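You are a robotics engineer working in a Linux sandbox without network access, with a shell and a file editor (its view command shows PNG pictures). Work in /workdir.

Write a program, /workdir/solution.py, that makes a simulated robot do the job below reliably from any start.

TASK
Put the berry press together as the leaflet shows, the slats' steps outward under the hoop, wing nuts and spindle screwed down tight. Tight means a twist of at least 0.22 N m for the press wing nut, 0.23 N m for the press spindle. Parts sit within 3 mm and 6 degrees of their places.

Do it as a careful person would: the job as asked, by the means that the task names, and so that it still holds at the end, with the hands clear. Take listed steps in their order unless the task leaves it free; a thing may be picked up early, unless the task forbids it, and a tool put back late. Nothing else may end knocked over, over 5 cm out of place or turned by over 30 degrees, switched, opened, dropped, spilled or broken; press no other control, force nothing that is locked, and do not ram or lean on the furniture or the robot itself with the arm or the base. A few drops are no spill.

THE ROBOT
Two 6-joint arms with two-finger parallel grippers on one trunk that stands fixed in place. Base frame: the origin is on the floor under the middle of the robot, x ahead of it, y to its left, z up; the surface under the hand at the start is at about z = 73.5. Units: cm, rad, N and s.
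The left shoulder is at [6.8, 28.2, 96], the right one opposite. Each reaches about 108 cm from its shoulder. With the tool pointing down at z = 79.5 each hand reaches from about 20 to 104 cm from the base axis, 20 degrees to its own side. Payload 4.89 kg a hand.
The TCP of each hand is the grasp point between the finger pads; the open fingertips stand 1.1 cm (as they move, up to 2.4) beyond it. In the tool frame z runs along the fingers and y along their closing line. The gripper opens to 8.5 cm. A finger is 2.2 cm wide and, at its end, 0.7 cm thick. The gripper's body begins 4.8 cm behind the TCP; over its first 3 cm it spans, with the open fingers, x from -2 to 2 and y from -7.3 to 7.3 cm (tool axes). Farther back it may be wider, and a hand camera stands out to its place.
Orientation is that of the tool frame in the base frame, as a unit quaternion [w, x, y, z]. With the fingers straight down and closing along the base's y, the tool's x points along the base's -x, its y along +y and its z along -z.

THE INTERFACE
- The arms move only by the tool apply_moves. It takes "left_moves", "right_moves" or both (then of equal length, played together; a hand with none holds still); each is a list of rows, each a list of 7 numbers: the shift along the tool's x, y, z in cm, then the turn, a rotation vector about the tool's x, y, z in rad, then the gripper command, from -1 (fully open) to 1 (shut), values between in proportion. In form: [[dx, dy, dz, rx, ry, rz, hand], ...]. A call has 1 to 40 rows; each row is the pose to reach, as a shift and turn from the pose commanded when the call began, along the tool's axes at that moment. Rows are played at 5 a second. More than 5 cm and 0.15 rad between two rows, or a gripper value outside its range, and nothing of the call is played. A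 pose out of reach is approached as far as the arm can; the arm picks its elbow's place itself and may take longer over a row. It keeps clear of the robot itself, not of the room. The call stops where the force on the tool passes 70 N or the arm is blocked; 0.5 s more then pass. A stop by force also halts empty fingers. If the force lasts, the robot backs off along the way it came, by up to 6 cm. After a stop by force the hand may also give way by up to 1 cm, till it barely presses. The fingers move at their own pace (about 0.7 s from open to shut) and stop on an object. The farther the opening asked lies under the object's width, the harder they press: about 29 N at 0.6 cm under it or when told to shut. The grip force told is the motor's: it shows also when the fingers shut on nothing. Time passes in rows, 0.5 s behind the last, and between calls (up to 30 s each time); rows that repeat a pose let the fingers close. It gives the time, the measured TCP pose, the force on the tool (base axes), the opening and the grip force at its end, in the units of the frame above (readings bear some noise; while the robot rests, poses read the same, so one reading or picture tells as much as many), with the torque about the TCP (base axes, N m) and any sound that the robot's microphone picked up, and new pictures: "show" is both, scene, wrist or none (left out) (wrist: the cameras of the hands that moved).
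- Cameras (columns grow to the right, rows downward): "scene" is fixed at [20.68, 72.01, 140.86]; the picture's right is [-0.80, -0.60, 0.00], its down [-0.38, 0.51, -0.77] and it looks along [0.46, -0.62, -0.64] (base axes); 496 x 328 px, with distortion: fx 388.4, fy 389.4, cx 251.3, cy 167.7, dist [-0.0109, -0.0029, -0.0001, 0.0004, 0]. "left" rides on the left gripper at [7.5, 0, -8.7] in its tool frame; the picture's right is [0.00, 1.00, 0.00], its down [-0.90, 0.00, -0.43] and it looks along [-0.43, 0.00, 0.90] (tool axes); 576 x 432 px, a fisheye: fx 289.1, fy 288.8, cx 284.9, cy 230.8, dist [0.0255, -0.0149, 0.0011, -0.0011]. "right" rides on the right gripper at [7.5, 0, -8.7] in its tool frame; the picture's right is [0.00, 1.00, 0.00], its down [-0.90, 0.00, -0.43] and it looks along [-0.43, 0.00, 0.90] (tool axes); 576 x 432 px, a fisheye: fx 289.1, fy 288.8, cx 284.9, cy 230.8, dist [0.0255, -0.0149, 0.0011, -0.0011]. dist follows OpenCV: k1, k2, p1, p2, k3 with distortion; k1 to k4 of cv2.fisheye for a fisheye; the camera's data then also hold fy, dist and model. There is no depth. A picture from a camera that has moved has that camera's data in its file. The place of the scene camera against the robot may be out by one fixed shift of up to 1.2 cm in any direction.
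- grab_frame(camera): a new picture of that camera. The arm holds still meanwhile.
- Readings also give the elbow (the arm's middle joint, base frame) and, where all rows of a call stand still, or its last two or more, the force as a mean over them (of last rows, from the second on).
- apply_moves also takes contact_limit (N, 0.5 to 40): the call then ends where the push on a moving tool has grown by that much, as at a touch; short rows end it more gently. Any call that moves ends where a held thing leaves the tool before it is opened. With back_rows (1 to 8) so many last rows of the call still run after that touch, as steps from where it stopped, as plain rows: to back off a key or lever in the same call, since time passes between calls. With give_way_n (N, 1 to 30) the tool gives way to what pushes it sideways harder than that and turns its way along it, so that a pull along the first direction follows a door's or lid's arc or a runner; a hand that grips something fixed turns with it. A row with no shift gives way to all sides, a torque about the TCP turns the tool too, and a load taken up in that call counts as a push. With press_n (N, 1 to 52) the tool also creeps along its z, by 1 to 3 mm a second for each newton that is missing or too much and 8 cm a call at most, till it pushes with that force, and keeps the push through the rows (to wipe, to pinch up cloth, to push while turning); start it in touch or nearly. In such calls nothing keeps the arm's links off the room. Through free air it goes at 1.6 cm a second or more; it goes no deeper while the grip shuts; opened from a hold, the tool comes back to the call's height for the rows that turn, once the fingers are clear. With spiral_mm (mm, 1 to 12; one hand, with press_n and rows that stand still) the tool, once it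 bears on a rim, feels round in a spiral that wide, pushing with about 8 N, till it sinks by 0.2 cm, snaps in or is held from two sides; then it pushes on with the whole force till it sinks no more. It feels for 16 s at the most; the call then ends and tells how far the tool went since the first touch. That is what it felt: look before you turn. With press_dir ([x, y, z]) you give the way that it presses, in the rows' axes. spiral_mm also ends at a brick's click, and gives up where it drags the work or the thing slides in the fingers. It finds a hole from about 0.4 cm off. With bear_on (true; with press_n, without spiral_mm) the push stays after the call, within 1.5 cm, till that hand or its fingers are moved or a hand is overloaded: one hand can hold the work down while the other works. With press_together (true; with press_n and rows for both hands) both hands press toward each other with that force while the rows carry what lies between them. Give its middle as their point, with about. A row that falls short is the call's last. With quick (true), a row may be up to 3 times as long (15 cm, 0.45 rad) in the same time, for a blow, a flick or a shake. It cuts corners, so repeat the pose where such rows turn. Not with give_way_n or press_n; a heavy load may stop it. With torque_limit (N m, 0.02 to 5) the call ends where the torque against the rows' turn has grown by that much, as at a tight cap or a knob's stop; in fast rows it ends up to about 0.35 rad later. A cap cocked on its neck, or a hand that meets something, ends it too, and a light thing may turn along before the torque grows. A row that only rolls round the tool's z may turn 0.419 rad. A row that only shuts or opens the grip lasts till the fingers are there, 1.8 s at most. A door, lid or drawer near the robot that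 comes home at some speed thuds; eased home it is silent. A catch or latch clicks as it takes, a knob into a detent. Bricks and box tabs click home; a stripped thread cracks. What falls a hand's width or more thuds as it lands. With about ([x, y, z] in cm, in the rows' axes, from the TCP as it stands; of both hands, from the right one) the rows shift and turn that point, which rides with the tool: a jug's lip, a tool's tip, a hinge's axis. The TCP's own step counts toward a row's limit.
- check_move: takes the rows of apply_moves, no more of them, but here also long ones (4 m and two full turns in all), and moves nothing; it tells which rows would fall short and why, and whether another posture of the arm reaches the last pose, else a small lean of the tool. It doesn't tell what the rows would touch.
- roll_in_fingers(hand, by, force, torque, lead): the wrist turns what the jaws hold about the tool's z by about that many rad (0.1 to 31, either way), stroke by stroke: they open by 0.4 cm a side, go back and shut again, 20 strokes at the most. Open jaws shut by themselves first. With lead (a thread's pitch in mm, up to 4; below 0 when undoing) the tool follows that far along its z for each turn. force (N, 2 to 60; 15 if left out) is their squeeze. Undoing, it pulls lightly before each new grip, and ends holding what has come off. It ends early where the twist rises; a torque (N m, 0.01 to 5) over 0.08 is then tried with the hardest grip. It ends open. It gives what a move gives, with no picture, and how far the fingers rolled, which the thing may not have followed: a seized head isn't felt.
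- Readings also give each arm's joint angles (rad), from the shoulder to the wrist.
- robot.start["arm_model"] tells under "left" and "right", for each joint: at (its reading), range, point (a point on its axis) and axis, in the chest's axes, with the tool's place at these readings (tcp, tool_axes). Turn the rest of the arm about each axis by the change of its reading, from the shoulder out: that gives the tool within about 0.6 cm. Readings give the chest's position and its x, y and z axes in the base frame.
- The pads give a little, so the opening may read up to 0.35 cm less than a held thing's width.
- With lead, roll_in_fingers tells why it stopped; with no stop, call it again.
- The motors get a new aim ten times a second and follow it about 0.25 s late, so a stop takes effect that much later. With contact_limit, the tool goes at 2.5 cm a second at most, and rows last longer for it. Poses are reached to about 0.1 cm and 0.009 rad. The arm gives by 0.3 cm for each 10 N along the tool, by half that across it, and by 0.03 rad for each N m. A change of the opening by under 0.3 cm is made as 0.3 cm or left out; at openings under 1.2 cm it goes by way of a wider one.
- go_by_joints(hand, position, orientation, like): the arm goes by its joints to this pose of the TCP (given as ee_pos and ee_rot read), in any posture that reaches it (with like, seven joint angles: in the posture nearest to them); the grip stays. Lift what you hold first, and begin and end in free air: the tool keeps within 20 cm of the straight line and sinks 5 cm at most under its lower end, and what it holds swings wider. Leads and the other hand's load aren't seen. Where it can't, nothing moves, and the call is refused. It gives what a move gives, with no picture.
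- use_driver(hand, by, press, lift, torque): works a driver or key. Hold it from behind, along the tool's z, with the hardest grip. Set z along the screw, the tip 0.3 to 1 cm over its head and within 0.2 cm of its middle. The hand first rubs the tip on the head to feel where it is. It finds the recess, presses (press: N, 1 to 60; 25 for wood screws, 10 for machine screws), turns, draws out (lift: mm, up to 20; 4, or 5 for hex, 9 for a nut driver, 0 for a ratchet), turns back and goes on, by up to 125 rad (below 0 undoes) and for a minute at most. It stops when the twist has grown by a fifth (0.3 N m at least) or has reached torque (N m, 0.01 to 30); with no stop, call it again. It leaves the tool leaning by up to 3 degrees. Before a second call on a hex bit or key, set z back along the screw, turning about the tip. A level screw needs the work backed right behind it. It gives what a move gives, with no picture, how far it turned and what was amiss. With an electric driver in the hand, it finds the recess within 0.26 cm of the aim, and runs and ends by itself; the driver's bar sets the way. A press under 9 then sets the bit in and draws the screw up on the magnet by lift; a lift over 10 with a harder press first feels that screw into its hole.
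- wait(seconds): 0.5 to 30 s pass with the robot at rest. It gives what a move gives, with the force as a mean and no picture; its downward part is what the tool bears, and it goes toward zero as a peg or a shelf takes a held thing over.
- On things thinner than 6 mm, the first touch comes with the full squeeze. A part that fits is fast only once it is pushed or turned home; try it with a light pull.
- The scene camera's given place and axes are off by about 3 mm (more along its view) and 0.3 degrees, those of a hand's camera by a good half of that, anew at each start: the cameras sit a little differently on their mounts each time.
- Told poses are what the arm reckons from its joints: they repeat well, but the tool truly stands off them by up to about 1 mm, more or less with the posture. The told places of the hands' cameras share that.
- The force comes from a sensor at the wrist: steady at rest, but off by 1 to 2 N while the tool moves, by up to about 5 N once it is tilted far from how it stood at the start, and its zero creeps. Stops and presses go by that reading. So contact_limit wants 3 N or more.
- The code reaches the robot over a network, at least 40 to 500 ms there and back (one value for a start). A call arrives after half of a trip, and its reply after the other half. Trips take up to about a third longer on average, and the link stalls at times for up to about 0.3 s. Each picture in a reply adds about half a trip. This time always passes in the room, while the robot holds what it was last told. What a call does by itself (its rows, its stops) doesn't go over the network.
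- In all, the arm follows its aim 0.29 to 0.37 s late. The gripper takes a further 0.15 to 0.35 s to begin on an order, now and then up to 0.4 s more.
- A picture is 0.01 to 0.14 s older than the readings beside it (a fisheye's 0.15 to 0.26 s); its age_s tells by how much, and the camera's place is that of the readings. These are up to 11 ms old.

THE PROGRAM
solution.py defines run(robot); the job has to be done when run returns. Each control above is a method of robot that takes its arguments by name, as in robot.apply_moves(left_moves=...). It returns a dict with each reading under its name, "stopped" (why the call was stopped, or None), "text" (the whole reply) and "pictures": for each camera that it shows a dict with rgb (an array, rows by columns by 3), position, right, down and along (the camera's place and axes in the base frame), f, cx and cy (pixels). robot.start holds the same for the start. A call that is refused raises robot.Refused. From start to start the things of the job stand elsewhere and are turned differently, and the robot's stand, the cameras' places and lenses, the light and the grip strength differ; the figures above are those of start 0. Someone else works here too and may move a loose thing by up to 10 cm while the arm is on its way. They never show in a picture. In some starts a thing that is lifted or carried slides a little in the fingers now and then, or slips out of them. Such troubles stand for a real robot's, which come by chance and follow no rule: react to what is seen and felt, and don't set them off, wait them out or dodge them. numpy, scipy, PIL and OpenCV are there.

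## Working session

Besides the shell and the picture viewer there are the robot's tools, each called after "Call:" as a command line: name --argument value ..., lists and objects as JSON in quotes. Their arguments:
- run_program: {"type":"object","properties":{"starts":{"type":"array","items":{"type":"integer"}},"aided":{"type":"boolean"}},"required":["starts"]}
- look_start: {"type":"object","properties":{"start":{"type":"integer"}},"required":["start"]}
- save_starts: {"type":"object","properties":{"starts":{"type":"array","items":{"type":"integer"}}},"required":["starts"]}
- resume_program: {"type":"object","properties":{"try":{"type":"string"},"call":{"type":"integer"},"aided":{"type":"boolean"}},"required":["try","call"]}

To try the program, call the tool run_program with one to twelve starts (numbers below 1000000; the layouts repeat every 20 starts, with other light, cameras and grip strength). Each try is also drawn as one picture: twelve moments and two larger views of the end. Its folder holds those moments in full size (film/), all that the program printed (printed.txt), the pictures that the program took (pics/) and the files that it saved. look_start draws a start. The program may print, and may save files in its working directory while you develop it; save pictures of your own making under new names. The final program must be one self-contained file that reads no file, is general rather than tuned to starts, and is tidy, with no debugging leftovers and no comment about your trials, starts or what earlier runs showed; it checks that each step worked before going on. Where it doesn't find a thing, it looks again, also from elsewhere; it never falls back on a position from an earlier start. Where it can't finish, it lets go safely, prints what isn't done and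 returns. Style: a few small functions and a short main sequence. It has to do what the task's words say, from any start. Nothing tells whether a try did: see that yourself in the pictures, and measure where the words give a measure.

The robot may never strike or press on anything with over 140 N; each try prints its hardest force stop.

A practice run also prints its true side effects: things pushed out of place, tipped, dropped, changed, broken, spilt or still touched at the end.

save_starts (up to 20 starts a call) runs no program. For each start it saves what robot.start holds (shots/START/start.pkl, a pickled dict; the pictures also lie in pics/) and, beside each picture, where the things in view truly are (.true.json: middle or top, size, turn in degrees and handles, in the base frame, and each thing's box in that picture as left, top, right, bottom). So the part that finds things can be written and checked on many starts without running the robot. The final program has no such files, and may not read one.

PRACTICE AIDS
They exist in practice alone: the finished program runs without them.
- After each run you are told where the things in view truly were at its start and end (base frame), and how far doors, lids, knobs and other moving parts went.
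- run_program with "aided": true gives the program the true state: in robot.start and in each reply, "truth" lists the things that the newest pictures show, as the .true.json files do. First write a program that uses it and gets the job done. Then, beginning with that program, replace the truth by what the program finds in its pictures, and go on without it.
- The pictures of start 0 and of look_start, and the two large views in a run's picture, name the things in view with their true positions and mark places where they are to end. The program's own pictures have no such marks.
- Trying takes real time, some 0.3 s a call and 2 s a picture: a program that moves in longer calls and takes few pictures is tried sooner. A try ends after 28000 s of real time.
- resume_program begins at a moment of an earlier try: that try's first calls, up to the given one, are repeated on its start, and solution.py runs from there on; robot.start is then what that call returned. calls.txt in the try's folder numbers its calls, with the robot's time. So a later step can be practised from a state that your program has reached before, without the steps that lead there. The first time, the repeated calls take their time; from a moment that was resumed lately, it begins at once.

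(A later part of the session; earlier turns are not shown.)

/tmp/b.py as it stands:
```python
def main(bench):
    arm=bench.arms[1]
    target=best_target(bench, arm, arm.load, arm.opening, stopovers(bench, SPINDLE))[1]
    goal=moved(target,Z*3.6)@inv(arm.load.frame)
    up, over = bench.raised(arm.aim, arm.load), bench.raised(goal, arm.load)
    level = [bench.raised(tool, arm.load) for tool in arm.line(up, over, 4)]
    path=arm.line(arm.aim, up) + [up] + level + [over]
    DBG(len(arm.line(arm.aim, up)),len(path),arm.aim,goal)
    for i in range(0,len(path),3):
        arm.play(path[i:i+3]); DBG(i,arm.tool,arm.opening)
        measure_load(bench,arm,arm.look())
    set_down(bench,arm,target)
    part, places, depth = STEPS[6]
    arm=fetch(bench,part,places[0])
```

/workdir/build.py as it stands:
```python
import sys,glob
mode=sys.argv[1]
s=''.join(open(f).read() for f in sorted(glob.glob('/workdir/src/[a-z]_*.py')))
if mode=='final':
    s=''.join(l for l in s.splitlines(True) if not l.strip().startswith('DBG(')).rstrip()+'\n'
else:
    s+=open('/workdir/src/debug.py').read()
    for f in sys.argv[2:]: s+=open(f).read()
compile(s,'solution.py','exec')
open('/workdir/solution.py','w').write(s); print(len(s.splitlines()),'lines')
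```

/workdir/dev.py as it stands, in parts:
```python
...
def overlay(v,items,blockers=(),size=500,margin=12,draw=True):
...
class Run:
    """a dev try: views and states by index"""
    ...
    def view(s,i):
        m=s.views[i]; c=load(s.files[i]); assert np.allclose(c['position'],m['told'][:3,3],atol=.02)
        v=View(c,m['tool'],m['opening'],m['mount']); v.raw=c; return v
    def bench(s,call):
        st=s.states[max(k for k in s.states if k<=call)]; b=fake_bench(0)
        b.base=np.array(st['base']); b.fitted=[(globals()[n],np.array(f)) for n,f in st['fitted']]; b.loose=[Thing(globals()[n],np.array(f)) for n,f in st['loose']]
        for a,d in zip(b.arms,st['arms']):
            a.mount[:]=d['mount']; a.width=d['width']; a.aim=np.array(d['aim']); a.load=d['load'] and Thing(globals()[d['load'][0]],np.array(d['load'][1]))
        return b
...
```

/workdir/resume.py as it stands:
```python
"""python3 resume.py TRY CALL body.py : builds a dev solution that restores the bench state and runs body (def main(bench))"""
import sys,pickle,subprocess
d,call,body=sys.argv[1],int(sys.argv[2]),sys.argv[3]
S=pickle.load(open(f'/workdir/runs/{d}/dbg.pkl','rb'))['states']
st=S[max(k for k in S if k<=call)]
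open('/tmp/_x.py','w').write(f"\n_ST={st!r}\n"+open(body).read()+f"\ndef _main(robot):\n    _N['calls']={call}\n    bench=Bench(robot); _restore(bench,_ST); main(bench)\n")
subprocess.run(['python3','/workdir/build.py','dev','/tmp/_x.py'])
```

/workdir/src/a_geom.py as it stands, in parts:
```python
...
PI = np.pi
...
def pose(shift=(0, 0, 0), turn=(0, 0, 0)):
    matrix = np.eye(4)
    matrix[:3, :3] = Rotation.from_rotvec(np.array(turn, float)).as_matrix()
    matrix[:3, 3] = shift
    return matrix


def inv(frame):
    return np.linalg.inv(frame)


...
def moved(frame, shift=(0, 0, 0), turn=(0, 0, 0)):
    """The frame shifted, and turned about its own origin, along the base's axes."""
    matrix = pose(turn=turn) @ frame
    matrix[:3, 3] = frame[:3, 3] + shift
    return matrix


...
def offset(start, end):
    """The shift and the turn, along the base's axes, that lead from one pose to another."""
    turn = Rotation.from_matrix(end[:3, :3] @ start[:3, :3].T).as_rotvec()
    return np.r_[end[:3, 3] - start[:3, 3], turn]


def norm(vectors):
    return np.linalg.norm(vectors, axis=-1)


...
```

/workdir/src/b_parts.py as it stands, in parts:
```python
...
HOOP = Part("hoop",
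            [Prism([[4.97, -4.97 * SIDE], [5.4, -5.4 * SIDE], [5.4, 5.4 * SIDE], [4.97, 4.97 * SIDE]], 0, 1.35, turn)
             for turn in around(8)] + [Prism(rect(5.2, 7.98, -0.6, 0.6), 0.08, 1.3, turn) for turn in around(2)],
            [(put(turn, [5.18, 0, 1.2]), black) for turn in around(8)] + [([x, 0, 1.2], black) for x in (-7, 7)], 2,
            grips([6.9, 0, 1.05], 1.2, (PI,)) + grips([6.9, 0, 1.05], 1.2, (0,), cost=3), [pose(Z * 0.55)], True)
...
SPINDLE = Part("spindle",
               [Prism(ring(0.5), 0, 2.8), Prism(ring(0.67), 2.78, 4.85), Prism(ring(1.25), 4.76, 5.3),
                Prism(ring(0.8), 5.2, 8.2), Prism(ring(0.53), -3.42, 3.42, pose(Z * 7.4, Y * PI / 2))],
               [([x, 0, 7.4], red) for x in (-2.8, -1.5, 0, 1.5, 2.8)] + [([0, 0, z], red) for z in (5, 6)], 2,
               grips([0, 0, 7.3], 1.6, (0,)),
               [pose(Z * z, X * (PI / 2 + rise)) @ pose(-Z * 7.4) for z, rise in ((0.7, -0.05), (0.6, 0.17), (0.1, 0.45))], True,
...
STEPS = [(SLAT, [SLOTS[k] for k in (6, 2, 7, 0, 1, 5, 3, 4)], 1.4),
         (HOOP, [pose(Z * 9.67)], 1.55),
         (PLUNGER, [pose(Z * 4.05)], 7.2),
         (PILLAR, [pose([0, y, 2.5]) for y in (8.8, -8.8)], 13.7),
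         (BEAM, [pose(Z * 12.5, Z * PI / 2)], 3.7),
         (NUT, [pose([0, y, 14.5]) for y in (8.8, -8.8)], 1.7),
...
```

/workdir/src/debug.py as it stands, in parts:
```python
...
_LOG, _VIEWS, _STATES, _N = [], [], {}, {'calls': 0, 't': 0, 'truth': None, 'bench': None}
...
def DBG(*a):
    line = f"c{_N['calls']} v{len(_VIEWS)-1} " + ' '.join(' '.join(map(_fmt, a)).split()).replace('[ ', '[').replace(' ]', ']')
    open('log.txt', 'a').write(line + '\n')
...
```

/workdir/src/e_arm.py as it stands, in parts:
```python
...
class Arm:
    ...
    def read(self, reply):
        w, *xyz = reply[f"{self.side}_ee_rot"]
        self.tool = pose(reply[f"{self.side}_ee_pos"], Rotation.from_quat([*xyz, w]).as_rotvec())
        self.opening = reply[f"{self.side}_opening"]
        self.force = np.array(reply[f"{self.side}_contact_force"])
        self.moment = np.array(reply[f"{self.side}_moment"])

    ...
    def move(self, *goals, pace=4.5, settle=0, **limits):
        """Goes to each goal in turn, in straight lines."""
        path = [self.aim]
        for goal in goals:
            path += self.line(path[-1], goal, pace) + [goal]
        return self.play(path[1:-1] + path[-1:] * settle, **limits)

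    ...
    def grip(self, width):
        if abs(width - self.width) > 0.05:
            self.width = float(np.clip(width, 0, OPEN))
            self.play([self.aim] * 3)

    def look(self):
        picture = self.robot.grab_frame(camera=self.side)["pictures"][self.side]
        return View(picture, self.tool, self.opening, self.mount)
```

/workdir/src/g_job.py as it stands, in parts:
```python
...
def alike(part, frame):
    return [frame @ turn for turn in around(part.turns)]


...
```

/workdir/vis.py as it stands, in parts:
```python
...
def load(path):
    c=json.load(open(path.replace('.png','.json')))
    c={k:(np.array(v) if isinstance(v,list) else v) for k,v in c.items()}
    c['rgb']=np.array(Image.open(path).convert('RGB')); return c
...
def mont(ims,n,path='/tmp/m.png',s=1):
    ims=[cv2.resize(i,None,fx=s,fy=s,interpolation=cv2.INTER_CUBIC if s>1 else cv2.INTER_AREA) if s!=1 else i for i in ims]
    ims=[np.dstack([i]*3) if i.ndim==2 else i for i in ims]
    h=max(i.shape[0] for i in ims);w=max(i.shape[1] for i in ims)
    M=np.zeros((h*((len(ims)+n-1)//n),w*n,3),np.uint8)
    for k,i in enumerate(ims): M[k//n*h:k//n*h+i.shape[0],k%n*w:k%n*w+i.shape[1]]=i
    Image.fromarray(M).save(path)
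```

Call:
run_program --starts '[1,2,3,4,5,6]'

```text
start 1: the program crashed; ended at 510 s after 233 calls; force stops 0; side effects: berry plate is still touched; picture: runs/021_start1/film.png
truly, at the start (base frame, cm): berry press base middle [66.4, 6.5, 82.5], turned -90.0 degrees; basket slat middle [67.5, 46.0, 78.6], turned 180.0 degrees; basket slat middle [67.5, 39.2, 78.6], turned 180.0 degrees; basket slat middle [67.5, 32.4, 78.6], turned 180.0 degrees; basket slat middle [67.5, 25.6, 78.6], turned 180.0 degrees; basket slat middle [75.0, 46.0, 78.6], turned 180.0 degrees; basket slat middle [75.0, 39.2, 78.6], turned 180.0 degrees; basket slat middle [75.0, 32.4, 78.6], turned 180.0 degrees; basket slat middle [75.0, 25.6, 78.6], turned 180.0 degrees; basket hoop middle [58.6, 35.7, 75.6], turned -14.0 degrees; pressing plunger middle [75.5, -11.5, 77.5], turned -16.0 degrees; press pillar middle [74.5, -25.5, 79.4], turned -90.0 degrees; press pillar middle [74.5, -32.5, 79.4], turned -90.0 degrees; press beam middle [49.1, -19.9, 76.5], turned 72.0 degrees; press wing nut middle [66.4, -12.8, 75.4], turned 32.0 degrees; press wing nut middle [56.8, -17.5, 75.4], turned 95.0 degrees
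truly, at the end (base frame, cm): berry press base middle [66.4, 6.5, 82.5], turned -90.0 degrees; basket slat middle [67.5, 11.1, 81.2], turned 90.0 degrees; basket slat middle [71.8, 6.5, 81.3], turned 0.0 degrees; basket slat middle [64.3, 3.3, 81.3], turned -135.0 degrees; basket slat middle [62.9, 6.5, 81.2], turned -180.0 degrees; basket slat middle [67.5, 2.2, 81.3], turned -90.0 degrees; basket slat middle [70.5, 3.5, 81.3], turned -45.0 degrees; basket slat middle [70.6, 9.6, 81.3], turned 45.0 degrees; basket slat middle [64.2, 9.7, 81.2], turned 135.0 degrees; basket hoop middle [66.8, 7.0, 84.1], turned -91.0 degrees; pressing plunger middle [67.4, 6.2, 88.6], turned 5.0 degrees; press pillar middle [74.5, -25.5, 79.4], turned -90.0 degrees; press pillar middle [74.5, -32.5, 79.4], turned -90.0 degrees; press beam middle [49.1, -19.9, 76.5], turned 72.0 degrees; press wing nut middle [66.4, -12.8, 75.4], turned 32.0 degrees; press wing nut middle [56.8, -17.5, 75.4], turned 95.0 degrees
Traceback (most recent call last):
  File "solution.py", line 1049, in run
    try: _main(_Spy(robot))
         ~~~~~^^^^^^^^^^^^^
  File "solution.py", line 996, in run
    fit_part(bench, part, place, depth)
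    ~~~~~~~~^^^^^^^^^^^^^^^^^^^^^^^^^^^
  File "solution.py", line 983, in fit_part
    insert(bench, arm, place, depth)
    ~~~~~~^^^^^^^^^^^^^^^^^^^^^^^^^^
  File "solution.py", line 866, in insert
    seat = enter(bench, arm, place, depth)
  File "solution.py", line 862, in enter
    raise Trouble(f"the {arm.load.part.name} does not go into its place")
<run_path>.Trouble: the plunger does not go into its place

start 2: the program crashed; ended at 978 s after 463 calls; force stops 0; side effects: berry spindle is still touched; picture: runs/021_start2/film.png
truly, at the start (base frame, cm): berry press base middle [61.9, 5.7, 82.5], turned -91.0 degrees; basket slat middle [63.4, 45.2, 78.6], turned 179.0 degrees; basket slat middle [63.4, 38.4, 78.6], turned 179.0 degrees; basket slat middle [63.3, 31.6, 78.6], turned 179.0 degrees; basket slat middle [63.2, 24.8, 78.6], turned 179.0 degrees; basket slat middle [70.9, 45.1, 78.6], turned 179.0 degrees; basket slat middle [70.9, 38.3, 78.6], turned 179.0 degrees; basket slat middle [70.8, 31.5, 78.6], turned 179.0 degrees; basket slat middle [70.7, 24.7, 78.6], turned 179.0 degrees; basket hoop middle [50.8, 34.8, 75.9], turned -1.0 degrees; pressing plunger middle [69.7, -14.7, 77.5], turned -71.0 degrees; press pillar middle [69.7, -26.4, 79.4], turned -91.0 degrees; press pillar middle [69.6, -33.4, 79.4], turned -91.0 degrees; press beam middle [47.0, -30.5, 76.4], turned -92.0 degrees; press wing nut middle [51.7, -22.8, 75.4], turned -84.0 degrees; press wing nut middle [53.6, -11.3, 75.4], turned -108.0 degrees
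truly, at the end (base frame, cm): berry press base middle [61.6, 6.2, 82.5], turned -93.0 degrees; basket slat middle [63.0, 10.7, 81.3], turned 86.0 degrees; basket slat middle [67.2, 5.8, 81.3], turned -3.0 degrees; basket slat middle [59.2, 3.0, 81.2], turned -137.0 degrees; basket slat middle [58.1, 6.4, 81.2], turned 176.0 degrees; basket slat middle [62.5, 1.5, 81.3], turned -94.0 degrees; basket slat middle [66.1, 9.1, 81.3], turned 42.0 degrees; basket slat middle [59.7, 9.5, 81.3], turned 132.0 degrees; basket hoop middle [62.4, 6.3, 84.7], turned -96.0 degrees; pressing plunger middle [62.4, 6.1, 81.5], turned -68.0 degrees; press pillar middle [62.2, -2.8, 82.0], turned -56.0 degrees; press pillar middle [63.2, 14.8, 82.0], turned -11.0 degrees; press beam middle [62.7, 6.1, 88.4], turned -93.0 degrees; press wing nut middle [63.2, 14.9, 90.0], turned 126.0 degrees; press wing nut middle [62.2, -2.7, 90.0], turned -14.0 degrees; press spindle middle [62.8, 6.0, 94.5], turned 141.0 degrees
Traceback (most recent call last):
  File "solution.py", line 1049, in run
    try: _main(_Spy(robot))
         ~~~~~^^^^^^^^^^^^^
  File "solution.py", line 996, in run
    fit_part(bench, part, place, depth)
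    ~~~~~~~~^^^^^^^^^^^^^^^^^^^^^^^^^^^
  File "solution.py", line 978, in fit_part
    arm = fetch(bench, part, place)
  File "solution.py", line 966, in fetch
    pick(bench, arm, *choice)
    ~~~~^^^^^^^^^^^^^^^^^^^^^
  File "solution.py", line 809, in pick
    measure_load(bench, arm, arm.look())
    ~~~~~~~~~~~~^^^^^^^^^^^^^^^^^^^^^^^^
  File "solution.py", line 823, in measure_load
    raise Trouble(f"the {part.name} is not in the fingers")
<run_path>.Trouble: the spindle is not in the fingers

start 3: the program crashed; ended at 113 s after 33 calls; force stops 0; side effects: none; picture: runs/021_start3/film.png
truly, at the start (base frame, cm): berry press base middle [71.4, 6.5, 82.5], turned -90.0 degrees; basket slat middle [72.5, 46.0, 78.6], turned 180.0 degrees; basket slat middle [72.5, 39.2, 78.6], turned 180.0 degrees; basket slat middle [72.5, 32.4, 78.6], turned 180.0 degrees; basket slat middle [72.5, 25.6, 78.6], turned 180.0 degrees; basket slat middle [80.0, 46.0, 78.6], turned 180.0 degrees; basket slat middle [80.0, 39.2, 78.6], turned 180.0 degrees; basket slat middle [80.0, 32.4, 78.6], turned 180.0 degrees; basket slat middle [80.0, 25.6, 78.6], turned 180.0 degrees; basket hoop middle [61.0, 40.1, 75.7], turned 97.0 degrees; pressing plunger middle [78.0, -16.0, 77.5], turned -90.0 degrees; press pillar middle [79.5, -25.5, 79.4], turned -90.0 degrees; press pillar middle [79.5, -32.5, 79.4], turned -90.0 degrees; press beam middle [56.4, -31.2, 76.3], turned 80.0 degrees; press wing nut middle [62.1, -10.9, 75.4], turned -139.0 degrees; press wing nut middle [63.8, -20.1, 75.4], turned -143.0 degrees
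truly, at the end (base frame, cm): berry press base middle [71.4, 6.5, 82.5], turned -90.0 degrees; basket slat middle [72.5, 46.0, 78.6], turned 180.0 degrees; basket slat middle [72.5, 39.2, 78.6], turned 180.0 degrees; basket slat middle [72.5, 32.4, 78.6], turned 180.0 degrees; basket slat middle [72.5, 25.6, 78.6], turned 180.0 degrees; basket slat middle [80.0, 46.0, 78.6], turned 180.0 degrees; basket slat middle [80.0, 39.2, 78.6], turned 180.0 degrees; basket slat middle [80.0, 32.4, 78.6], turned 180.0 degrees; basket slat middle [80.0, 25.6, 78.6], turned 180.0 degrees; basket hoop middle [61.0, 40.1, 75.7], turned 97.0 degrees; pressing plunger middle [78.0, -16.0, 77.5], turned -90.0 degrees; press pillar middle [79.5, -25.5, 79.4], turned -90.0 degrees; press pillar middle [79.5, -32.5, 79.4], turned -90.0 degrees; press beam middle [56.4, -31.2, 76.3], turned 80.0 degrees; press wing nut middle [62.1, -10.9, 75.4], turned -139.0 degrees; press wing nut middle [63.8, -20.1, 75.4], turned -143.0 degrees
Traceback (most recent call last):
  File "solution.py", line 1049, in run
    try: _main(_Spy(robot))
         ~~~~~^^^^^^^^^^^^^
  File "solution.py", line 996, in run
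    fit_part(bench, part, place, depth)
    ~~~~~~~~^^^^^^^^^^^^^^^^^^^^^^^^^^^
  File "solution.py", line 978, in fit_part
    arm = fetch(bench, part, place)
  File "solution.py", line 966, in fetch
    pick(bench, arm, *choice)
    ~~~~^^^^^^^^^^^^^^^^^^^^^
  File "solution.py", line 794, in pick
    raise Trouble(f"the {part.name} lies another way")
<run_path>.Trouble: the slat lies another way

start 4: the program crashed; ended at 317 s after 138 calls; force stops 0; side effects: none; picture: runs/021_start4/film.png
truly, at the start (base frame, cm): berry press base middle [61.4, -8.5, 82.5], turned -90.0 degrees; basket slat middle [62.5, 31.0, 78.6], turned 180.0 degrees; basket slat middle [62.5, 24.2, 78.6], turned 180.0 degrees; basket slat middle [62.5, 17.4, 78.6], turned 180.0 degrees; basket slat middle [62.5, 10.6, 78.6], turned 180.0 degrees; basket slat middle [70.0, 31.0, 78.6], turned 180.0 degrees; basket slat middle [70.0, 24.2, 78.6], turned 180.0 degrees; basket slat middle [70.0, 17.4, 78.6], turned 180.0 degrees; basket slat middle [70.0, 10.6, 78.6], turned 180.0 degrees; basket hoop middle [50.0, 20.5, 75.9], turned 0.0 degrees; pressing plunger middle [68.0, -31.0, 77.5], turned -90.0 degrees; press pillar middle [69.5, -40.5, 79.4], turned -90.0 degrees; press pillar middle [69.5, -47.5, 79.4], turned -90.0 degrees; press beam middle [44.0, -32.6, 76.5], turned 100.0 degrees; press wing nut middle [51.6, -42.8, 75.4], turned -103.0 degrees; press wing nut middle [51.9, -30.4, 75.4], turned -8.0 degrees
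truly, at the end (base frame, cm): berry press base middle [61.4, -8.5, 82.5], turned -90.0 degrees; basket slat middle [62.4, -3.8, 81.2], turned 90.0 degrees; basket slat middle [67.1, -8.5, 81.2], turned 0.0 degrees; basket slat middle [65.8, -5.2, 81.2], turned 45.0 degrees; basket slat middle [59.3, -5.2, 81.2], turned 135.0 degrees; basket slat middle [62.5, -13.2, 81.2], turned -90.0 degrees; basket slat middle [65.8, -11.8, 81.2], turned -45.0 degrees; basket slat middle [70.0, 17.4, 78.6], turned 180.0 degrees; basket slat middle [59.2, -11.8, 81.2], turned -135.0 degrees; basket hoop middle [50.0, 20.5, 75.9], turned 0.0 degrees; pressing plunger middle [68.0, -31.0, 77.5], turned -90.0 degrees; press pillar middle [69.5, -40.5, 79.4], turned -90.0 degrees; press pillar middle [69.5, -47.5, 79.4], turned -90.0 degrees; press beam middle [44.0, -32.6, 76.5], turned 100.0 degrees; press wing nut middle [51.6, -42.8, 75.4], turned -103.0 degrees; press wing nut middle [51.9, -30.4, 75.4], turned -8.0 degrees
Traceback (most recent call last):
  File "solution.py", line 1049, in run
    try: _main(_Spy(robot))
         ~~~~~^^^^^^^^^^^^^
  File "solution.py", line 996, in run
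    fit_part(bench, part, place, depth)
    ~~~~~~~~^^^^^^^^^^^^^^^^^^^^^^^^^^^
  File "solution.py", line 978, in fit_part
    arm = fetch(bench, part, place)
  File "solution.py", line 974, in fetch
    raise Trouble(f"no hand gets at the {part.name}")
<run_path>.Trouble: no hand gets at the slat

start 5: the program ran to its end; ended at 1100 s after 546 calls; force stops 0; side effects: none; picture: runs/021_start5/film.png
truly, at the start (base frame, cm): berry press base middle [71.3, 5.3, 82.5], turned -90.0 degrees; basket slat middle [72.6, 44.8, 78.6], turned 180.0 degrees; basket slat middle [72.6, 38.0, 78.6], turned 180.0 degrees; basket slat middle [72.5, 31.2, 78.6], turned 180.0 degrees; basket slat middle [72.5, 24.4, 78.6], turned 180.0 degrees; basket slat middle [80.1, 44.8, 78.6], turned 180.0 degrees; basket slat middle [80.1, 38.0, 78.6], turned 180.0 degrees; basket slat middle [80.0, 31.2, 78.6], turned 180.0 degrees; basket slat middle [80.0, 24.4, 78.6], turned 180.0 degrees; basket hoop middle [62.5, 39.6, 75.5], turned 170.0 degrees; pressing plunger middle [78.3, -13.9, 77.5], turned -84.0 degrees; press pillar middle [79.3, -26.7, 79.4], turned -90.0 degrees; press pillar middle [79.3, -33.7, 79.4], turned -90.0 degrees; press beam middle [54.3, -24.6, 76.6], turned 109.0 degrees; press wing nut middle [74.1, -22.7, 75.4], turned 138.0 degrees; press wing nut middle [67.4, -11.1, 75.4], turned -59.0 degrees
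truly, at the end (base frame, cm): berry press base middle [71.3, 5.3, 82.5], turned -89.0 degrees; basket slat middle [72.2, 9.8, 81.3], turned 91.0 degrees; basket slat middle [77.0, 5.4, 81.2], turned 1.0 degrees; basket slat middle [69.1, 2.0, 81.2], turned -134.0 degrees; basket slat middle [67.7, 5.3, 81.2], turned -180.0 degrees; basket slat middle [72.4, 0.7, 81.2], turned -90.0 degrees; basket slat middle [75.5, 8.6, 81.3], turned 46.0 degrees; basket slat middle [69.0, 8.5, 81.3], turned 137.0 degrees; basket hoop middle [72.3, 5.1, 84.6], turned 92.0 degrees; pressing plunger middle [72.3, 5.3, 81.5], turned -65.0 degrees; press pillar middle [72.4, -3.4, 82.0], turned -40.0 degrees; press pillar middle [72.3, 14.2, 82.0], turned -17.0 degrees; press beam middle [72.4, 5.4, 88.4], turned 91.0 degrees; press wing nut middle [72.2, 14.1, 90.0], turned -3.0 degrees; press wing nut middle [72.5, -3.5, 90.0], turned 120.0 degrees; press spindle middle [72.4, 5.4, 89.2], turned -37.0 degrees

start 6: the program crashed; ended at 404 s after 179 calls; force stops 0; side effects: none; picture: runs/021_start6/film.png
truly, at the start (base frame, cm): berry press base middle [56.9, 8.8, 82.5], turned -91.0 degrees; basket slat middle [58.7, 48.3, 78.6], turned 179.0 degrees; basket slat middle [58.6, 41.5, 78.6], turned 179.0 degrees; basket slat middle [58.5, 34.7, 78.6], turned 179.0 degrees; basket slat middle [58.4, 27.9, 78.6], turned 179.0 degrees; basket slat middle [66.2, 48.2, 78.6], turned 179.0 degrees; basket slat middle [66.1, 41.4, 78.6], turned 179.0 degrees; basket slat middle [66.0, 34.6, 78.6], turned 179.0 degrees; basket slat middle [65.9, 27.8, 78.6], turned 179.0 degrees; basket hoop middle [48.6, 34.3, 75.6], turned -19.0 degrees; pressing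 plunger middle [61.8, -9.2, 77.5], turned 160.0 degrees; press pillar middle [64.5, -23.3, 79.4], turned -91.0 degrees; press pillar middle [64.4, -30.3, 79.4], turned -91.0 degrees; press beam middle [41.6, -19.9, 76.6], turned -91.0 degrees; press wing nut middle [55.1, -23.5, 75.4], turned -121.0 degrees; press wing nut middle [47.8, -21.2, 75.4], turned 102.0 degrees
truly, at the end (base frame, cm): berry press base middle [56.9, 8.8, 82.5], turned -91.0 degrees; basket slat middle [58.1, 13.4, 81.2], turned 89.0 degrees; basket slat middle [62.7, 8.8, 81.2], turned -1.0 degrees; basket slat middle [54.7, 5.7, 81.2], turned -136.0 degrees; basket slat middle [53.4, 9.0, 81.2], turned 179.0 degrees; basket slat middle [58.0, 4.2, 81.2], turned -91.0 degrees; basket slat middle [61.2, 5.5, 81.3], turned -46.0 degrees; basket slat middle [61.5, 12.0, 81.2], turned 44.0 degrees; basket slat middle [54.8, 12.1, 81.2], turned 134.0 degrees; basket hoop middle [58.0, 8.9, 84.6], turned -91.0 degrees; pressing plunger middle [61.7, -9.5, 77.5], turned 162.0 degrees; press pillar middle [64.5, -23.3, 79.4], turned -91.0 degrees; press pillar middle [64.4, -30.3, 79.4], turned -91.0 degrees; press beam middle [41.6, -19.9, 76.6], turned -91.0 degrees; press wing nut middle [55.1, -23.5, 75.4], turned -121.0 degrees; press wing nut middle [47.8, -21.2, 75.4], turned 102.0 degrees
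Traceback (most recent call last):
  File "solution.py", line 1049, in run
    try: _main(_Spy(robot))
         ~~~~~^^^^^^^^^^^^^
  File "solution.py", line 996, in run
    fit_part(bench, part, place, depth)
    ~~~~~~~~^^^^^^^^^^^^^^^^^^^^^^^^^^^
  File "solution.py", line 983, in fit_part
    insert(bench, arm, place, depth)
    ~~~~~~^^^^^^^^^^^^^^^^^^^^^^^^^^
  File "solution.py", line 866, in insert
    seat = enter(bench, arm, place, depth)
  File "solution.py", line 855, in enter
    hover = line_up(bench, arm, moved(place, Z * (depth + 0.8)))
  File "solution.py", line 829, in line_up
    bench.travel(arm, bench.base @ place @ inv(arm.load.frame))
    ~~~~~~~~~~~~^^^^^^^^^^^^^^^^^^^^^^^^^^^^^^^^^^^^^^^^^^^^^^^
  File "solution.py", line 669, in travel
    self.cross(arm, goal)
    ~~~~~~~~~~^^^^^^^^^^^
  File "solution.py", line 681, in cross
    raise Trouble(f"the {arm.side} arm {stop}")
<run_path>.Trouble: the right arm stopped in row 6 (right hand): the held thing left the tool; the commanded pose is now the measured one
```

```bash
cd /workdir
grep -h "END real" runs/021_start*/log.txt; sed -n '/PLAN spindle/,$p' runs/021_start5/log.txt | grep -v -e slip | cut -c1-190
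```

```text
c233 v57 END real 793.48 cpu 72.94
c463 v87 END real 1729.30 cpu 86.30
c33 v14 END real 222.81 cpu 58.35
c138 v42 END real 484.52 cpu 69.26
c546 v86 END real 1887.77 cpu 83.30
c179 v53 END real 601.01 cpu 71.56
c467 v76 PLAN spindle inf None
c467 v76 RELAY spindle 11.21 right [0. 1.7 5.41]r[90. 65.9 180.] 2.50
c470 v77 pick spindle right [67.98 -33.59 77.19]r[-18.9 8.1 109.6] [0.14 0.16 -0.27]d[-3. 5.8 1.8] 0.58
c473 v77 gripped [0.04 -0.16 0.02]d[-0.3 -0.3 -0.2] 2.55 [3. -2.3 0.2]
c475 v78 held [0.26 0.06 -0.24]d[-0.2 4.7 0.3] 0.43 2.55
c477 v79 held [-0. 0. -0.]d[-0. -0. -0.] 0.52 2.55
c477 v79 base [0.1 -0. 0.]d[-0. -0. 0.2] 0.49
c477 v79 miss [0.16 0.02 0.16]d[0.1 -0.1 0.2] lag [0. 0. 0.]d[-0.1 0.1 -0.]
c479 v80 held [0. 0. 0.]d[-0. 0. -0.] 0.52 2.55
c479 v80 base [0.03 0.14 -0.]d[0. 0. -0.6] 0.39
c479 v80 miss [0.05 0.17 -0.02]d[0. -0.1 -0.5] lag [-0.01 -0.03 0.03]d[-0. 0.1 -0.1]
c481 v81 held [-0. -0. -0.]d[0. -0. -0.] 0.50 2.55
c481 v81 base [-0.04 0.04 -0.]d[0. -0. -0.5] 0.44
c481 v81 miss [-0.03 0.07 -0.01]d[0.1 -0.1 -0.5] lag [0. -0.02 0.02]d[-0.1 0.1 -0.]
c483 v81 lowered [-0.03 0.01 2.24]d[-0.1 0.3 0.] [-2.2 0.3 -2.8] [0.04 -0.35 -0.2]
c484 v81 lowered [-0.03 0.03 0.25]d[0.1 0. -0.1] [-2.6 0.2 -0.9] [0.14 -0.45 -0.17]
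c486 v81 PLAN spindle -0.07 left [0. 0. 8.84]r[0. 0. 180.] 1.60
c489 v82 pick spindle left [72.35 5.45 87.1]r[112.2 -0.4 0.7] [-0.16 -0.02 -0.01]d[0. 0.8 0.] 0.52
c492 v82 gripped [-0.04 0.01 -0.04]d[0.1 0.1 0.2] 1.61 [-3.4 0. 1.2]
c494 v83 held [-0. 0. -0.]d[-0. -0. -0.] 0.38 1.61
c496 v84 held [-0. 0.02 -0.]d[-0. 0. 0.] 0.37 1.61
c496 v84 base [-0.11 -0.08 -0.]d[0. -0. 0.7] 0.73
c496 v84 miss [-0.2 -0.12 0.1]d[-0.1 -0.1 0.5] lag [0. 0. 0.]d[0.1 0.1 0.1]
c498 v85 held [-0. 0.01 -0.]d[0. -0. 0.] 0.39 1.61
c498 v85 base [-0.02 0.01 -0.]d[0. 0. 0.] 0.77
c498 v85 miss [-0.03 0.02 -0.02]d[-0. -0.1 0.1] lag [0.03 -0.02 0.02]d[0. 0.1 -0.1]
c500 v85 lowered [0.03 0.06 4.2]d[0. 0.1 -0.1] [0.9 1.3 -1.] [-0.17 0.13 0.01]
c501 v85 lowered [-0. -0.01 2.21]d[0. 0.1 -0.2] [1. 1.4 1.] [-0.22 0.17 0.]
c502 v85 stroke 1.86 1.86 [-2.5 2.3 4.2] [-0.14 0.2 0.07] 1.61
c507 v85 stroke 1.71 1.52 [-0.1 3.3 0.4] [-0.17 0.1 0.07] 1.61
c512 v85 stroke 1.56 1.55 [-0.8 -0.1 0.1] [-0.17 0.1 -0.03] 1.61
c517 v85 stroke 1.41 1.33 [2.5 1.6 -0.2] [-0.24 0.15 0.05] 1.61
c522 v85 stroke 1.26 1.21 [-0.2 -0.4 0.6] [-0.18 0.12 0.03] 1.61
c527 v85 stroke 1.11 1.03 [-0.3 -0.3 0.1] [-0.16 0.14 -0.01] 1.61
c532 v85 stroke 0.96 0.89 [0.4 -0.3 0.1] [-0.19 0.18 -0.04] 1.61
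c537 v85 TEXT ['stopped in row 7 (left hand): the torque grew by the amount asked; the commanded pose is now the measured one']
c538 v85 twist 0.20 -0.21 1.57
c539 v85 twist 0.18 -0.26 1.57
c540 v85 twist 0.15 -0.31 1.61
c541 v85 twist 0.14 -0.37 1.57
c542 v85 twist 0.14 -0.41 1.57
c543 v85 twist 0.42 -0.45 1.61
c546 v86 base [-0.01 0.01 -0.]d[-0. 0. 0.1] 0.73
c546 v86 placed [-0.01 0. -0.04]d[-0.3 -0.1 -0.7] 0.46
c546 v86 END real 1887.77 cpu 83.30
```

```bash
cd /workdir && sed -n '/PLAN hoop/,/PLAN plunger/p' runs/021_start1/log.txt | cut -c1-190; echo; sed -n '/PLAN spindle/,$p' runs/021_start2/log.txt | cut -c1-190; echo;  sed -n '/PLAN plunger/,$p' runs/021_start6/log.txt | cut -c1-190
```

```text
c162 v48 PLAN hoop 0.54 left [6.9 -0. 2.6]r[180. 0. 180.] 1.20
c164 v49 pick hoop left [58.54 35.66 74.86]r[76. 0.8 4.3] [-0. 0.02 0.01]d[0.4 -0.2 -0.1] 0.52
c167 v49 gripped [0.1 -0.03 0.05]d[0.3 0.3 -0.] 1.20 [-0.6 1.2 0.2]
c169 v50 slip? [0.01 0.03 -0.03]d[-0. 0.8 0.2] 0.55
c169 v50 held [0.02 0.03 -0.02]d[-0. 0. 0.1] 0.53 1.20
c171 v51 slip? [-0.01 -0.02 0.03]d[0.1 0.5 -0.1] 0.51
c171 v51 held [0. -0.02 0.02]d[0. -0. -0.] 0.52 1.20
c171 v51 base [0.02 0.06 0.]d[0. -0. 0.4] 0.62
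c171 v51 miss [-0.04 0.15 0.07]d[0.1 0.1 0.3] lag [0.06 -0.05 -0.04]d[-0.1 -0.1 0.1]
c173 v52 slip? [-0.04 -0. 0.02]d[-0. 0.6 -0.] 0.51
c173 v52 held [-0.01 -0. 0.01]d[-0. -0. 0.] 0.51 1.20
c173 v52 base [0.01 0. 0.]d[0. -0. 0.1] 0.60
c173 v52 miss [-0.01 0. 0.06]d[0.1 0.1 0.3] lag [0. -0.02 -0.03]d[-0.1 -0.1 -0.3]
c175 v52 lowered [0.02 -0.02 0.97]d[-0.1 -0. -0.3] [-0.3 0.6 -0.4] [-0.08 -0.06 0.]
c176 v52 lowered [0.04 0.1 0.02]d[0.1 0.3 -0.2] [-0.7 2.4 6.8] [-0.06 0.07 -0.12]
c179 v53 base [-0.02 -0.03 0.]d[-0. -0. -0.1] 0.66
c179 v53 placed [-0.01 0.07 0.11]d[1.5 0.6 -0.4] 0.28
c179 v53 PLAN plunger -0.19 right [0. 0. 6.52]r[0. 0. 180.] 2.10

c439 v81 PLAN spindle inf None
c439 v81 RELAY spindle 8.90 right [0.39 1.51 5.82]r[75.7 51.6 180.] 2.50
c441 v82 pick spindle right [50.21 -38.69 76.17]r[139.5 -1.5 97.9] [0.16 -0.19 -0.09]d[0.7 -0.1 0.6] 0.56
c444 v82 gripped [0.01 0.06 0.34]d[-0.1 -0.1 0.4] 2.59 [1. -0.7 -0.2]
c446 v83 slip? [-0. -0.05 -0.03]d[0.3 0.3 -0.2] 0.55
c446 v83 held [-0.01 -0.03 -0.]d[0. -0. -0.] 0.52 2.59
c448 v84 slip? [0.03 -0.01 -0.05]d[0.1 0.5 -0.1] 0.53
c448 v84 held [-0. -0. -0.]d[0. -0. -0.] 0.53 2.59
c448 v84 base [0.07 0.08 0.]d[-0. -0. -0.] 0.62
c448 v84 miss [0.06 0.18 -0.08]d[-0.3 -0.1 -0.] lag [0.02 -0.12 0.08]d[0.3 0.1 -0.]
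c450 v85 slip? [-0.03 -0.02 -0.01]d[0.1 0. -0.1] 0.57
c450 v85 held [-0.01 -0.01 -0.01]d[0. -0. -0.] 0.54 2.59
c450 v85 base [-0.01 0. 0.]d[0. -0. 0.1] 0.63
c450 v85 miss [-0.05 0.05 -0.08]d[-0.3 -0.1 0.] lag [0.04 -0.07 0.07]d[0.3 0.1 0.]
c452 v85 lowered [0.06 -0.06 2.24]d[0.3 0.1 -0.] [0.7 0.5 -2.7] [0.02 -0.08 0.06]
c453 v85 lowered [0.07 0.02 0.1]d[0.4 0.1 0.] [1.3 1. -1.8] [0.07 -0.1 0.07]
c455 v85 PLAN spindle -0.09 left [0. 0. 8.84]r[0. 0. 180.] 1.60
c458 v86 pick spindle left [62.68 6.02 86.92]r[142.8 -0.3 0.6] [-0.18 -0.14 0.14]d[-0.7 0.5 10.8] 0.51
c461 v86 gripped [-0.01 0.01 -0.06]d[0.1 -0.1 0.1] 1.60 [1. 2.2 0.6]
c463 v87 slip? [-0.21 0. 0.06]d[-0. -1.9 -0.] 0.35
c463 v87 held [-0. 0. -0.]d[-0. 0. 0.] 0.30 1.60
c463 v87 CRASH Traceback (most recent call last): File "solution.py", line 1049, in run try: _main(_Spy(robot)) ~~~~~^^^^^^^^^^^^^ File "solution.py", line 996, in run fit_part(bench, part, 
c463 v87 END real 1729.30 cpu 86.30

c170 v51 PLAN plunger -0.18 right [0. 0. 6.52]r[0. 0. 180.] 2.10
c173 v52 pick plunger right [61.85 -9.23 74.28]r[-164.5 0.1 0.] [0.03 0.04 -0.]d[-0. -0. -1.2] 0.82
c176 v52 gripped [0.02 0.03 0.03]d[0.1 -0. 0.2] 2.21 [-0.4 -0.6 -0.1]
c178 v53 slip? [0.05 -0.02 0.01]d[0.1 -0.2 0.] 0.60
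c178 v53 held [0.03 -0.01 0.01]d[0. 0. 0.] 0.55 2.21
c179 v53 TEXT ['heard: thud', 'stopped in row 6 (right hand): the held thing left the tool; the commanded pose is now the measured one']
c179 v53 CRASH Traceback (most recent call last): File "solution.py", line 1049, in run try: _main(_Spy(robot)) ~~~~~^^^^^^^^^^^^^ File "solution.py", line 996, in run fit_part(bench, part, 
c179 v53 END real 601.01 cpu 71.56
```

```bash
cd /workdir && cat > /tmp/t.py <<'E'
exec(open('dev.py').read())
R=Run('runs/021_start1')
ims=[]
b=R.bench(179)
for vi in (48,53,57):
    v=R.view(vi)
    ims.append(overlay(v,[(HOOP.shape,b.base@pose(Z*9.67))],size=420,draw=vi==53,margin=25))
R=Run('runs/021_start2')
v=R.view(87); b=R.bench(463)
ims.append(overlay(v,[(SPINDLE.shape,v.tool@b.arms[0].load.frame)],size=420,margin=25))
v=R.view(86); b=R.bench(459)
ims.append(overlay(v,[(SPINDLE.shape,b.loose[-1].frame)],size=420,margin=25))
ims.append(cv2.resize(cv2.imread('runs/021_start5/film.png')[600:,120:520,::-1],(420,420)))
mont(ims,3)
E
python3 - < /tmp/t.py; grep -E "^c17[4-9] " runs/021_start1/calls_log.txt | cut -c1-170
```

```text
c174 t394.6 apply_moves left n1 {} p[74.46, 6.43, 88.67] q0.3 f[-0.3, 0.5, -0.5] m[-0.08, -0.11, -0.01] o1.2 g29.1 
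c175 t397.6 apply_moves left n11 {'contact_limit': 4} p[74.46, 6.42, 87.5] q0.3 f[-0.3, 0.6, -0.4] m[-0.08, -0.06, 0.0] o1.2 g29.0 
c176 t400.6 apply_moves left n11 {'contact_limit': 8} p[74.49, 6.55, 86.51] q0.302 f[-0.7, 2.4, 6.8] m[-0.06, 0.07, -0.12] o1.2 g28.7 
c177 t403.3 apply_moves left n3 {} p[74.49, 6.55, 86.51] q0.3 f[-0.8, 0.4, 1.0] m[-0.07, -0.09, 0.01] o2.03 g0.0 
c178 t404.9 apply_moves left n4 {} p[74.51, 6.4, 90.68] q0.302 f[-0.6, 0.0, 0.0] m[0.02, -0.06, -0.02] o2.03 g0.0 
```

View /tmp/m.png

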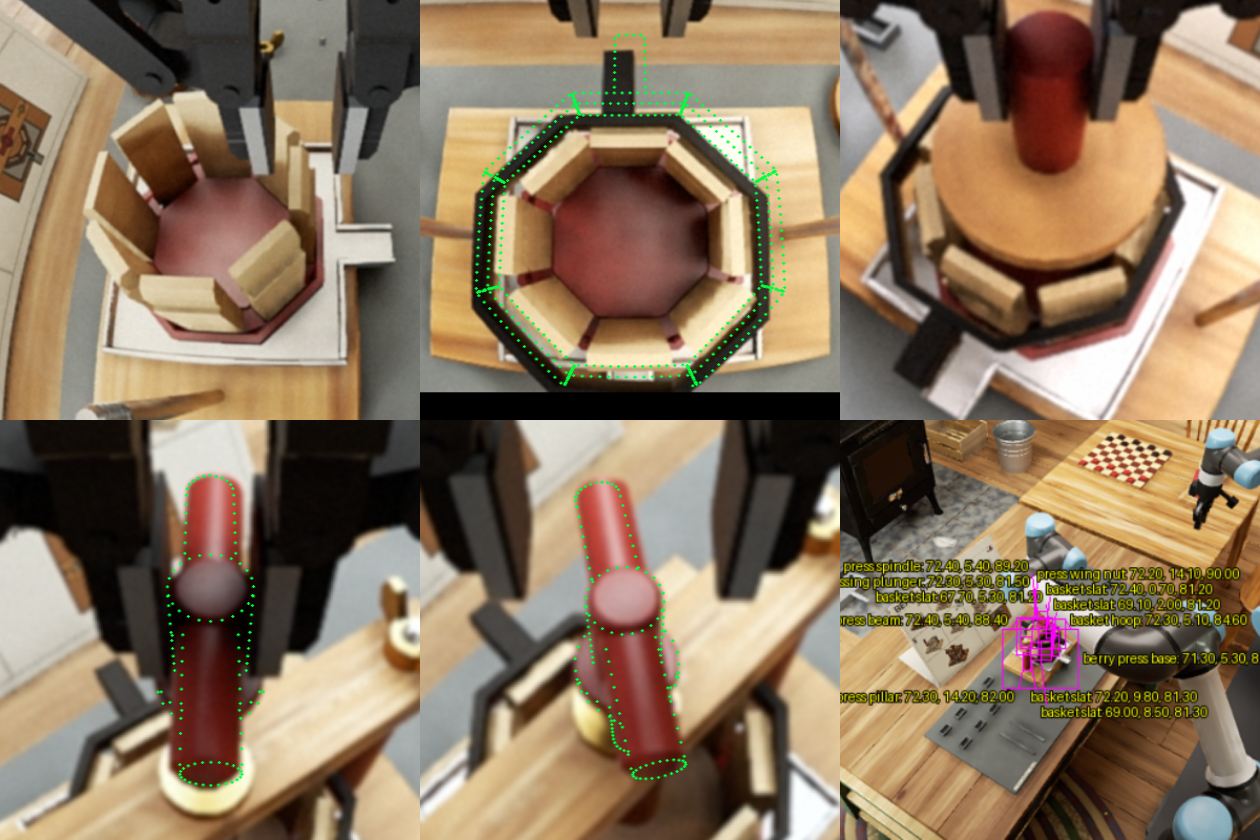

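```bash
cd /workdir && python3 -c "
import json;d=json.load(open(__import__('glob').glob('shots/1/pics/*left.true.json')[0]));print(str(d)[:700])"; cat > /tmp/lib_t.py <<'E'
def truth(arm):
    arm.look(); T=_N['truth']; T=T if isinstance(T,list) else T.get('things',T)
    b=[t for t in T if 'base' in t['name']][0]; a=np.radians(b['turn']+90 if 'turn' in b else 0)
    o=np.array(b['middle'])+[1.1*np.cos(a),1.1*np.sin(a),0]; out=[]
    for t in T:
        d=np.array(t['middle'])-o
        if 'hoop' in t['name']: h=f"hoop {d[0]:.2f} {d[1]:.2f} z{t['middle'][2]:.2f}"
        if 'slat' in t['name']: out.append((round(np.arctan2(d[1],d[0])/PI*4)%8,round(float(norm(d[:2])-4.65),2)))
    return h+' '+' '.join(f"{k}:{r}" for k,r in sorted(out))
E
cat /tmp/lib_t.py > /tmp/b.py; cat >> /tmp/b.py <<'E'
def main(bench):
    arm=bench.arms[0]; place=STEPS[1][1][0]
    place=min(alike(HOOP,place),key=lambda p:norm(offset(bench.base@p,arm.tool@arm.load.frame)))
    seat=bench.base@place@inv(arm.load.frame)
    arm.look(); DBG(str(_N['truth'])[:300])
    for h in (1.8,1.2,1.0,0.8,0.6,0.4,0.25,0.1,0,-0.1,-0.2,-0.35):
        arm.move(moved(seat,Z*h),pace=0.1,settle=2)
        DBG(h,offset(seat,arm.tool),arm.force,arm.moment,truth(arm))
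    arm.grip(2.0); DBG(truth(arm))
E
python3 resume.py 021_start1 173 /tmp/b.py
```

```text
{'time_s': 0.0, 'things': [{'name': 'berry press base', 'centre': [66.4, 6.5, 82.5], 'size': [23.0, 17.8, 16.2], 'yaw': -90.0, 'tilt': 0, 'foot_top_z': [74.4, 90.6], 'box': [-23, 163, 154, 315]}, {'name': 'basket slat', 'centre': [67.5, 46.0, 78.6], 'size': [1.1, 2.8, 8.5], 'yaw': 180.0, 'tilt': 0, 'foot_top_z': [74.4, 82.9], 'box': [333, 231, 370, 271]}, {'name': 'basket slat', 'centre': [67.5, 39.2, 78.6], 'size': [1.1, 2.8, 8.5], 'yaw': 180.0, 'tilt': 0, 'foot_top_z': [74.4, 82.9], 'box': [280, 231, 307, 272]}, {'name': 'basket slat', 'centre': [67.5, 32.4, 78.6], 'size': [1.1, 2.8, 8.5], 'yaw': 180.0, 'tilt': 0, 'foot_top_z': [74.4, 82.9], 'box': [216, 231, 250, 272]}, {'name': 'basket s
1078 lines
```

```bash
cd /workdir && cat > /tmp/lib_t2.py <<'E'
def truth(arm):
    arm.look(); T=_N['truth']; T=T if isinstance(T,list) else T.get('things',T)
    b=[t for t in T if 'base' in t['name']][0]; a=np.radians(b['yaw']+90)
    o=np.array(b['centre'])+[1.1*np.cos(a),1.1*np.sin(a),0]; out=[]; h=''
    for t in T:
        d=np.array(t['centre'])-o
        if 'hoop' in t['name']: h=f"hoop {d[0]:.1f} {d[1]:.1f} z{t['foot_top_z']} t{t['tilt']} y{t['yaw']}"
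        if 'slat' in t['name']: out.append((round(np.arctan2(d[1],d[0])/PI*4)%8,round(float(norm(d[:2])-4.65),1),t['tilt']))
    return h+' | '+' '.join(f"{k}:{r}/{t}" for k,r,t in sorted(out) if t)
E
python3 - <<'E'
s=open('/tmp/b.py').read(); s=open('/tmp/lib_t2.py').read()+s[s.index('def main'):]; open('/tmp/b.py','w').write(s)
E
python3 resume.py 021_start1 173 /tmp/b.py
```

```text
1078 lines
```

Call:
resume_program --try "021_start1" --call 173 --aided true

```text
start 1: the program ran to its end; ended at 420 s after 27 calls; force stops 0; side effects: none; picture: runs/022_start1/film.png
truly, at the start (base frame, cm): berry press base middle [66.4, 6.5, 82.5], turned -90.0 degrees; basket slat middle [67.5, 46.0, 78.6], turned 180.0 degrees; basket slat middle [67.5, 39.2, 78.6], turned 180.0 degrees; basket slat middle [67.5, 32.4, 78.6], turned 180.0 degrees; basket slat middle [67.5, 25.6, 78.6], turned 180.0 degrees; basket slat middle [75.0, 46.0, 78.6], turned 180.0 degrees; basket slat middle [75.0, 39.2, 78.6], turned 180.0 degrees; basket slat middle [75.0, 32.4, 78.6], turned 180.0 degrees; basket slat middle [75.0, 25.6, 78.6], turned 180.0 degrees; basket hoop middle [58.6, 35.7, 75.6], turned -14.0 degrees; pressing plunger middle [75.5, -11.5, 77.5], turned -16.0 degrees; press pillar middle [74.5, -25.5, 79.4], turned -90.0 degrees; press pillar middle [74.5, -32.5, 79.4], turned -90.0 degrees; press beam middle [49.1, -19.9, 76.5], turned 72.0 degrees; press wing nut middle [66.4, -12.8, 75.4], turned 32.0 degrees; press wing nut middle [56.8, -17.5, 75.4], turned 95.0 degrees
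truly, at the end (base frame, cm): berry press base middle [66.4, 6.5, 82.5], turned -90.0 degrees; basket slat middle [67.4, 11.1, 81.3], turned 90.0 degrees; basket slat middle [71.7, 6.5, 81.3], turned 0.0 degrees; basket slat middle [64.2, 3.2, 81.2], turned -135.0 degrees; basket slat middle [62.9, 6.5, 81.2], turned -180.0 degrees; basket slat middle [67.3, 1.9, 81.3], turned -90.0 degrees; basket slat middle [70.3, 3.2, 81.4], turned -45.0 degrees; basket slat middle [70.4, 9.8, 81.3], turned 45.0 degrees; basket slat middle [64.2, 9.7, 81.2], turned 135.0 degrees; basket hoop middle [66.6, 6.7, 84.6], turned -91.0 degrees; pressing plunger middle [75.5, -11.5, 77.5], turned -16.0 degrees; press pillar middle [74.5, -25.5, 79.4], turned -90.0 degrees; press pillar middle [74.5, -32.5, 79.4], turned -90.0 degrees; press beam middle [49.1, -19.9, 76.5], turned 72.0 degrees; press wing nut middle [66.4, -12.8, 75.4], turned 32.0 degrees; press wing nut middle [56.8, -17.5, 75.4], turned 95.0 degrees
```

```bash
cd /workdir; cat runs/022_start1/log.txt | cut -c1-260
```

```text
c174 v0 [{'name': 'berry press base', 'centre': [66.4, 6.5, 82.5], 'size': [23.0, 17.8, 16.2], 'yaw': -90.0, 'tilt': 0, 'foot_top_z': [74.4, 90.6]}, {'name': 'basket slat', 'centre': [67.4, 11.2, 81.2], 'size': [1.1, 2.8, 8.5], 'yaw': 90.0, 'tilt': 0, 'foot_to
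c176 v1 1.80 [0.05 -0.06 1.8]d[-0.1 -0. -0.3] [-0.3 0.5 -0.1] [-0.06 -0.1 -0.02] hoop 0.1 0.0 z[85.5, 87.2] t1 y-90.0 |
c178 v2 1.20 [0.05 -0.03 1.2]d[-0.1 -0. -0.3] [-0.4 1.1 -0.9] [-0.15 -0.12 0.01] hoop 0.1 0.0 z[84.9, 86.6] t1 y-90.0 |
c180 v3 1.00 [0.06 -0.02 1.02]d[-0.1 -0. -0.3] [-0.5 0.5 -0.6] [-0.05 -0.14 0.] hoop 0.1 0.0 z[84.7, 86.4] t1 y-90.0 |
c182 v4 0.80 [0.04 -0.01 0.86]d[-0.3 0.3 -0.4] [-0.5 1. 2.] [-0.16 0.14 -0.04] hoop 0.1 0.1 z[84.5, 86.4] t1 y-90.0 |
c184 v5 0.60 [0. 0.01 0.72]d[-0.3 0.5 -0.4] [-1.4 0.9 3.1] [-0.15 0.16 -0.04] hoop 0.0 0.1 z[84.4, 86.4] t2 y-90.0 |
c186 v6 0.40 [-0.07 -0.02 0.62]d[-0.3 0.6 -0.4] [-1.1 0.9 5.1] [-0.14 0.28 -0.05] hoop 0.0 0.1 z[84.2, 86.4] t2 y-90.0 | 7:-0.1/1
c188 v7 0.25 [-0.03 -0.02 0.41]d[-0.1 0.6 -0.1] [-2. 0.9 5.4] [-0.16 0.15 -0.06] hoop 0.0 0.0 z[84.0, 86.4] t3 y-90.0 | 7:0.0/1
c190 v8 0.10 [0.07 0.01 0.23]d[-0.1 0.6 -0.1] [-1. 2.3 4.4] [-0.24 0.13 -0.09] hoop 0.1 0.1 z[83.8, 86.5] t4 y-90.0 | 6:0.1/1
c192 v9 0 [-0.03 -0.01 0.12]d[-0.1 0.6 -0.1] [-1.7 1.6 4.3] [-0.16 0.15 -0.09] hoop 0.0 0.0 z[83.6, 86.5] t4 y-90.0 | 7:0.0/1
c194 v10 -0.10 [-0.05 0. 0.08]d[-0.1 0.6 -0.1] [-1.9 1.5 5.6] [-0.19 0.15 -0.08] hoop 0.0 0.1 z[83.6, 86.5] t5 y-90.0 | 7:0.0/1
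c196 v11 -0.20 [-0.03 -0.04 0.06]d[-0.1 0.5 -0.1] [-1.1 1.6 6.] [-0.21 0.19 -0.08] hoop 0.0 0.0 z[83.5, 86.5] t5 y-90.0 |
c198 v12 -0.35 [0.03 -0.04 -0.02]d[-0.1 0.3 -0.1] [-1.4 1.2 8.] [-0.13 0.14 -0.06] hoop 0.1 0.0 z[83.5, 86.6] t5 y-90.0 |
c200 v13 hoop -0.9 0.2 z[83.2, 86.1] t4 y-91.0 | 0:-0.4/7 1:-0.3/5 6:-0.0/4 7:-0.3/8
c200 v13 END real 55.75 cpu 0.27
```

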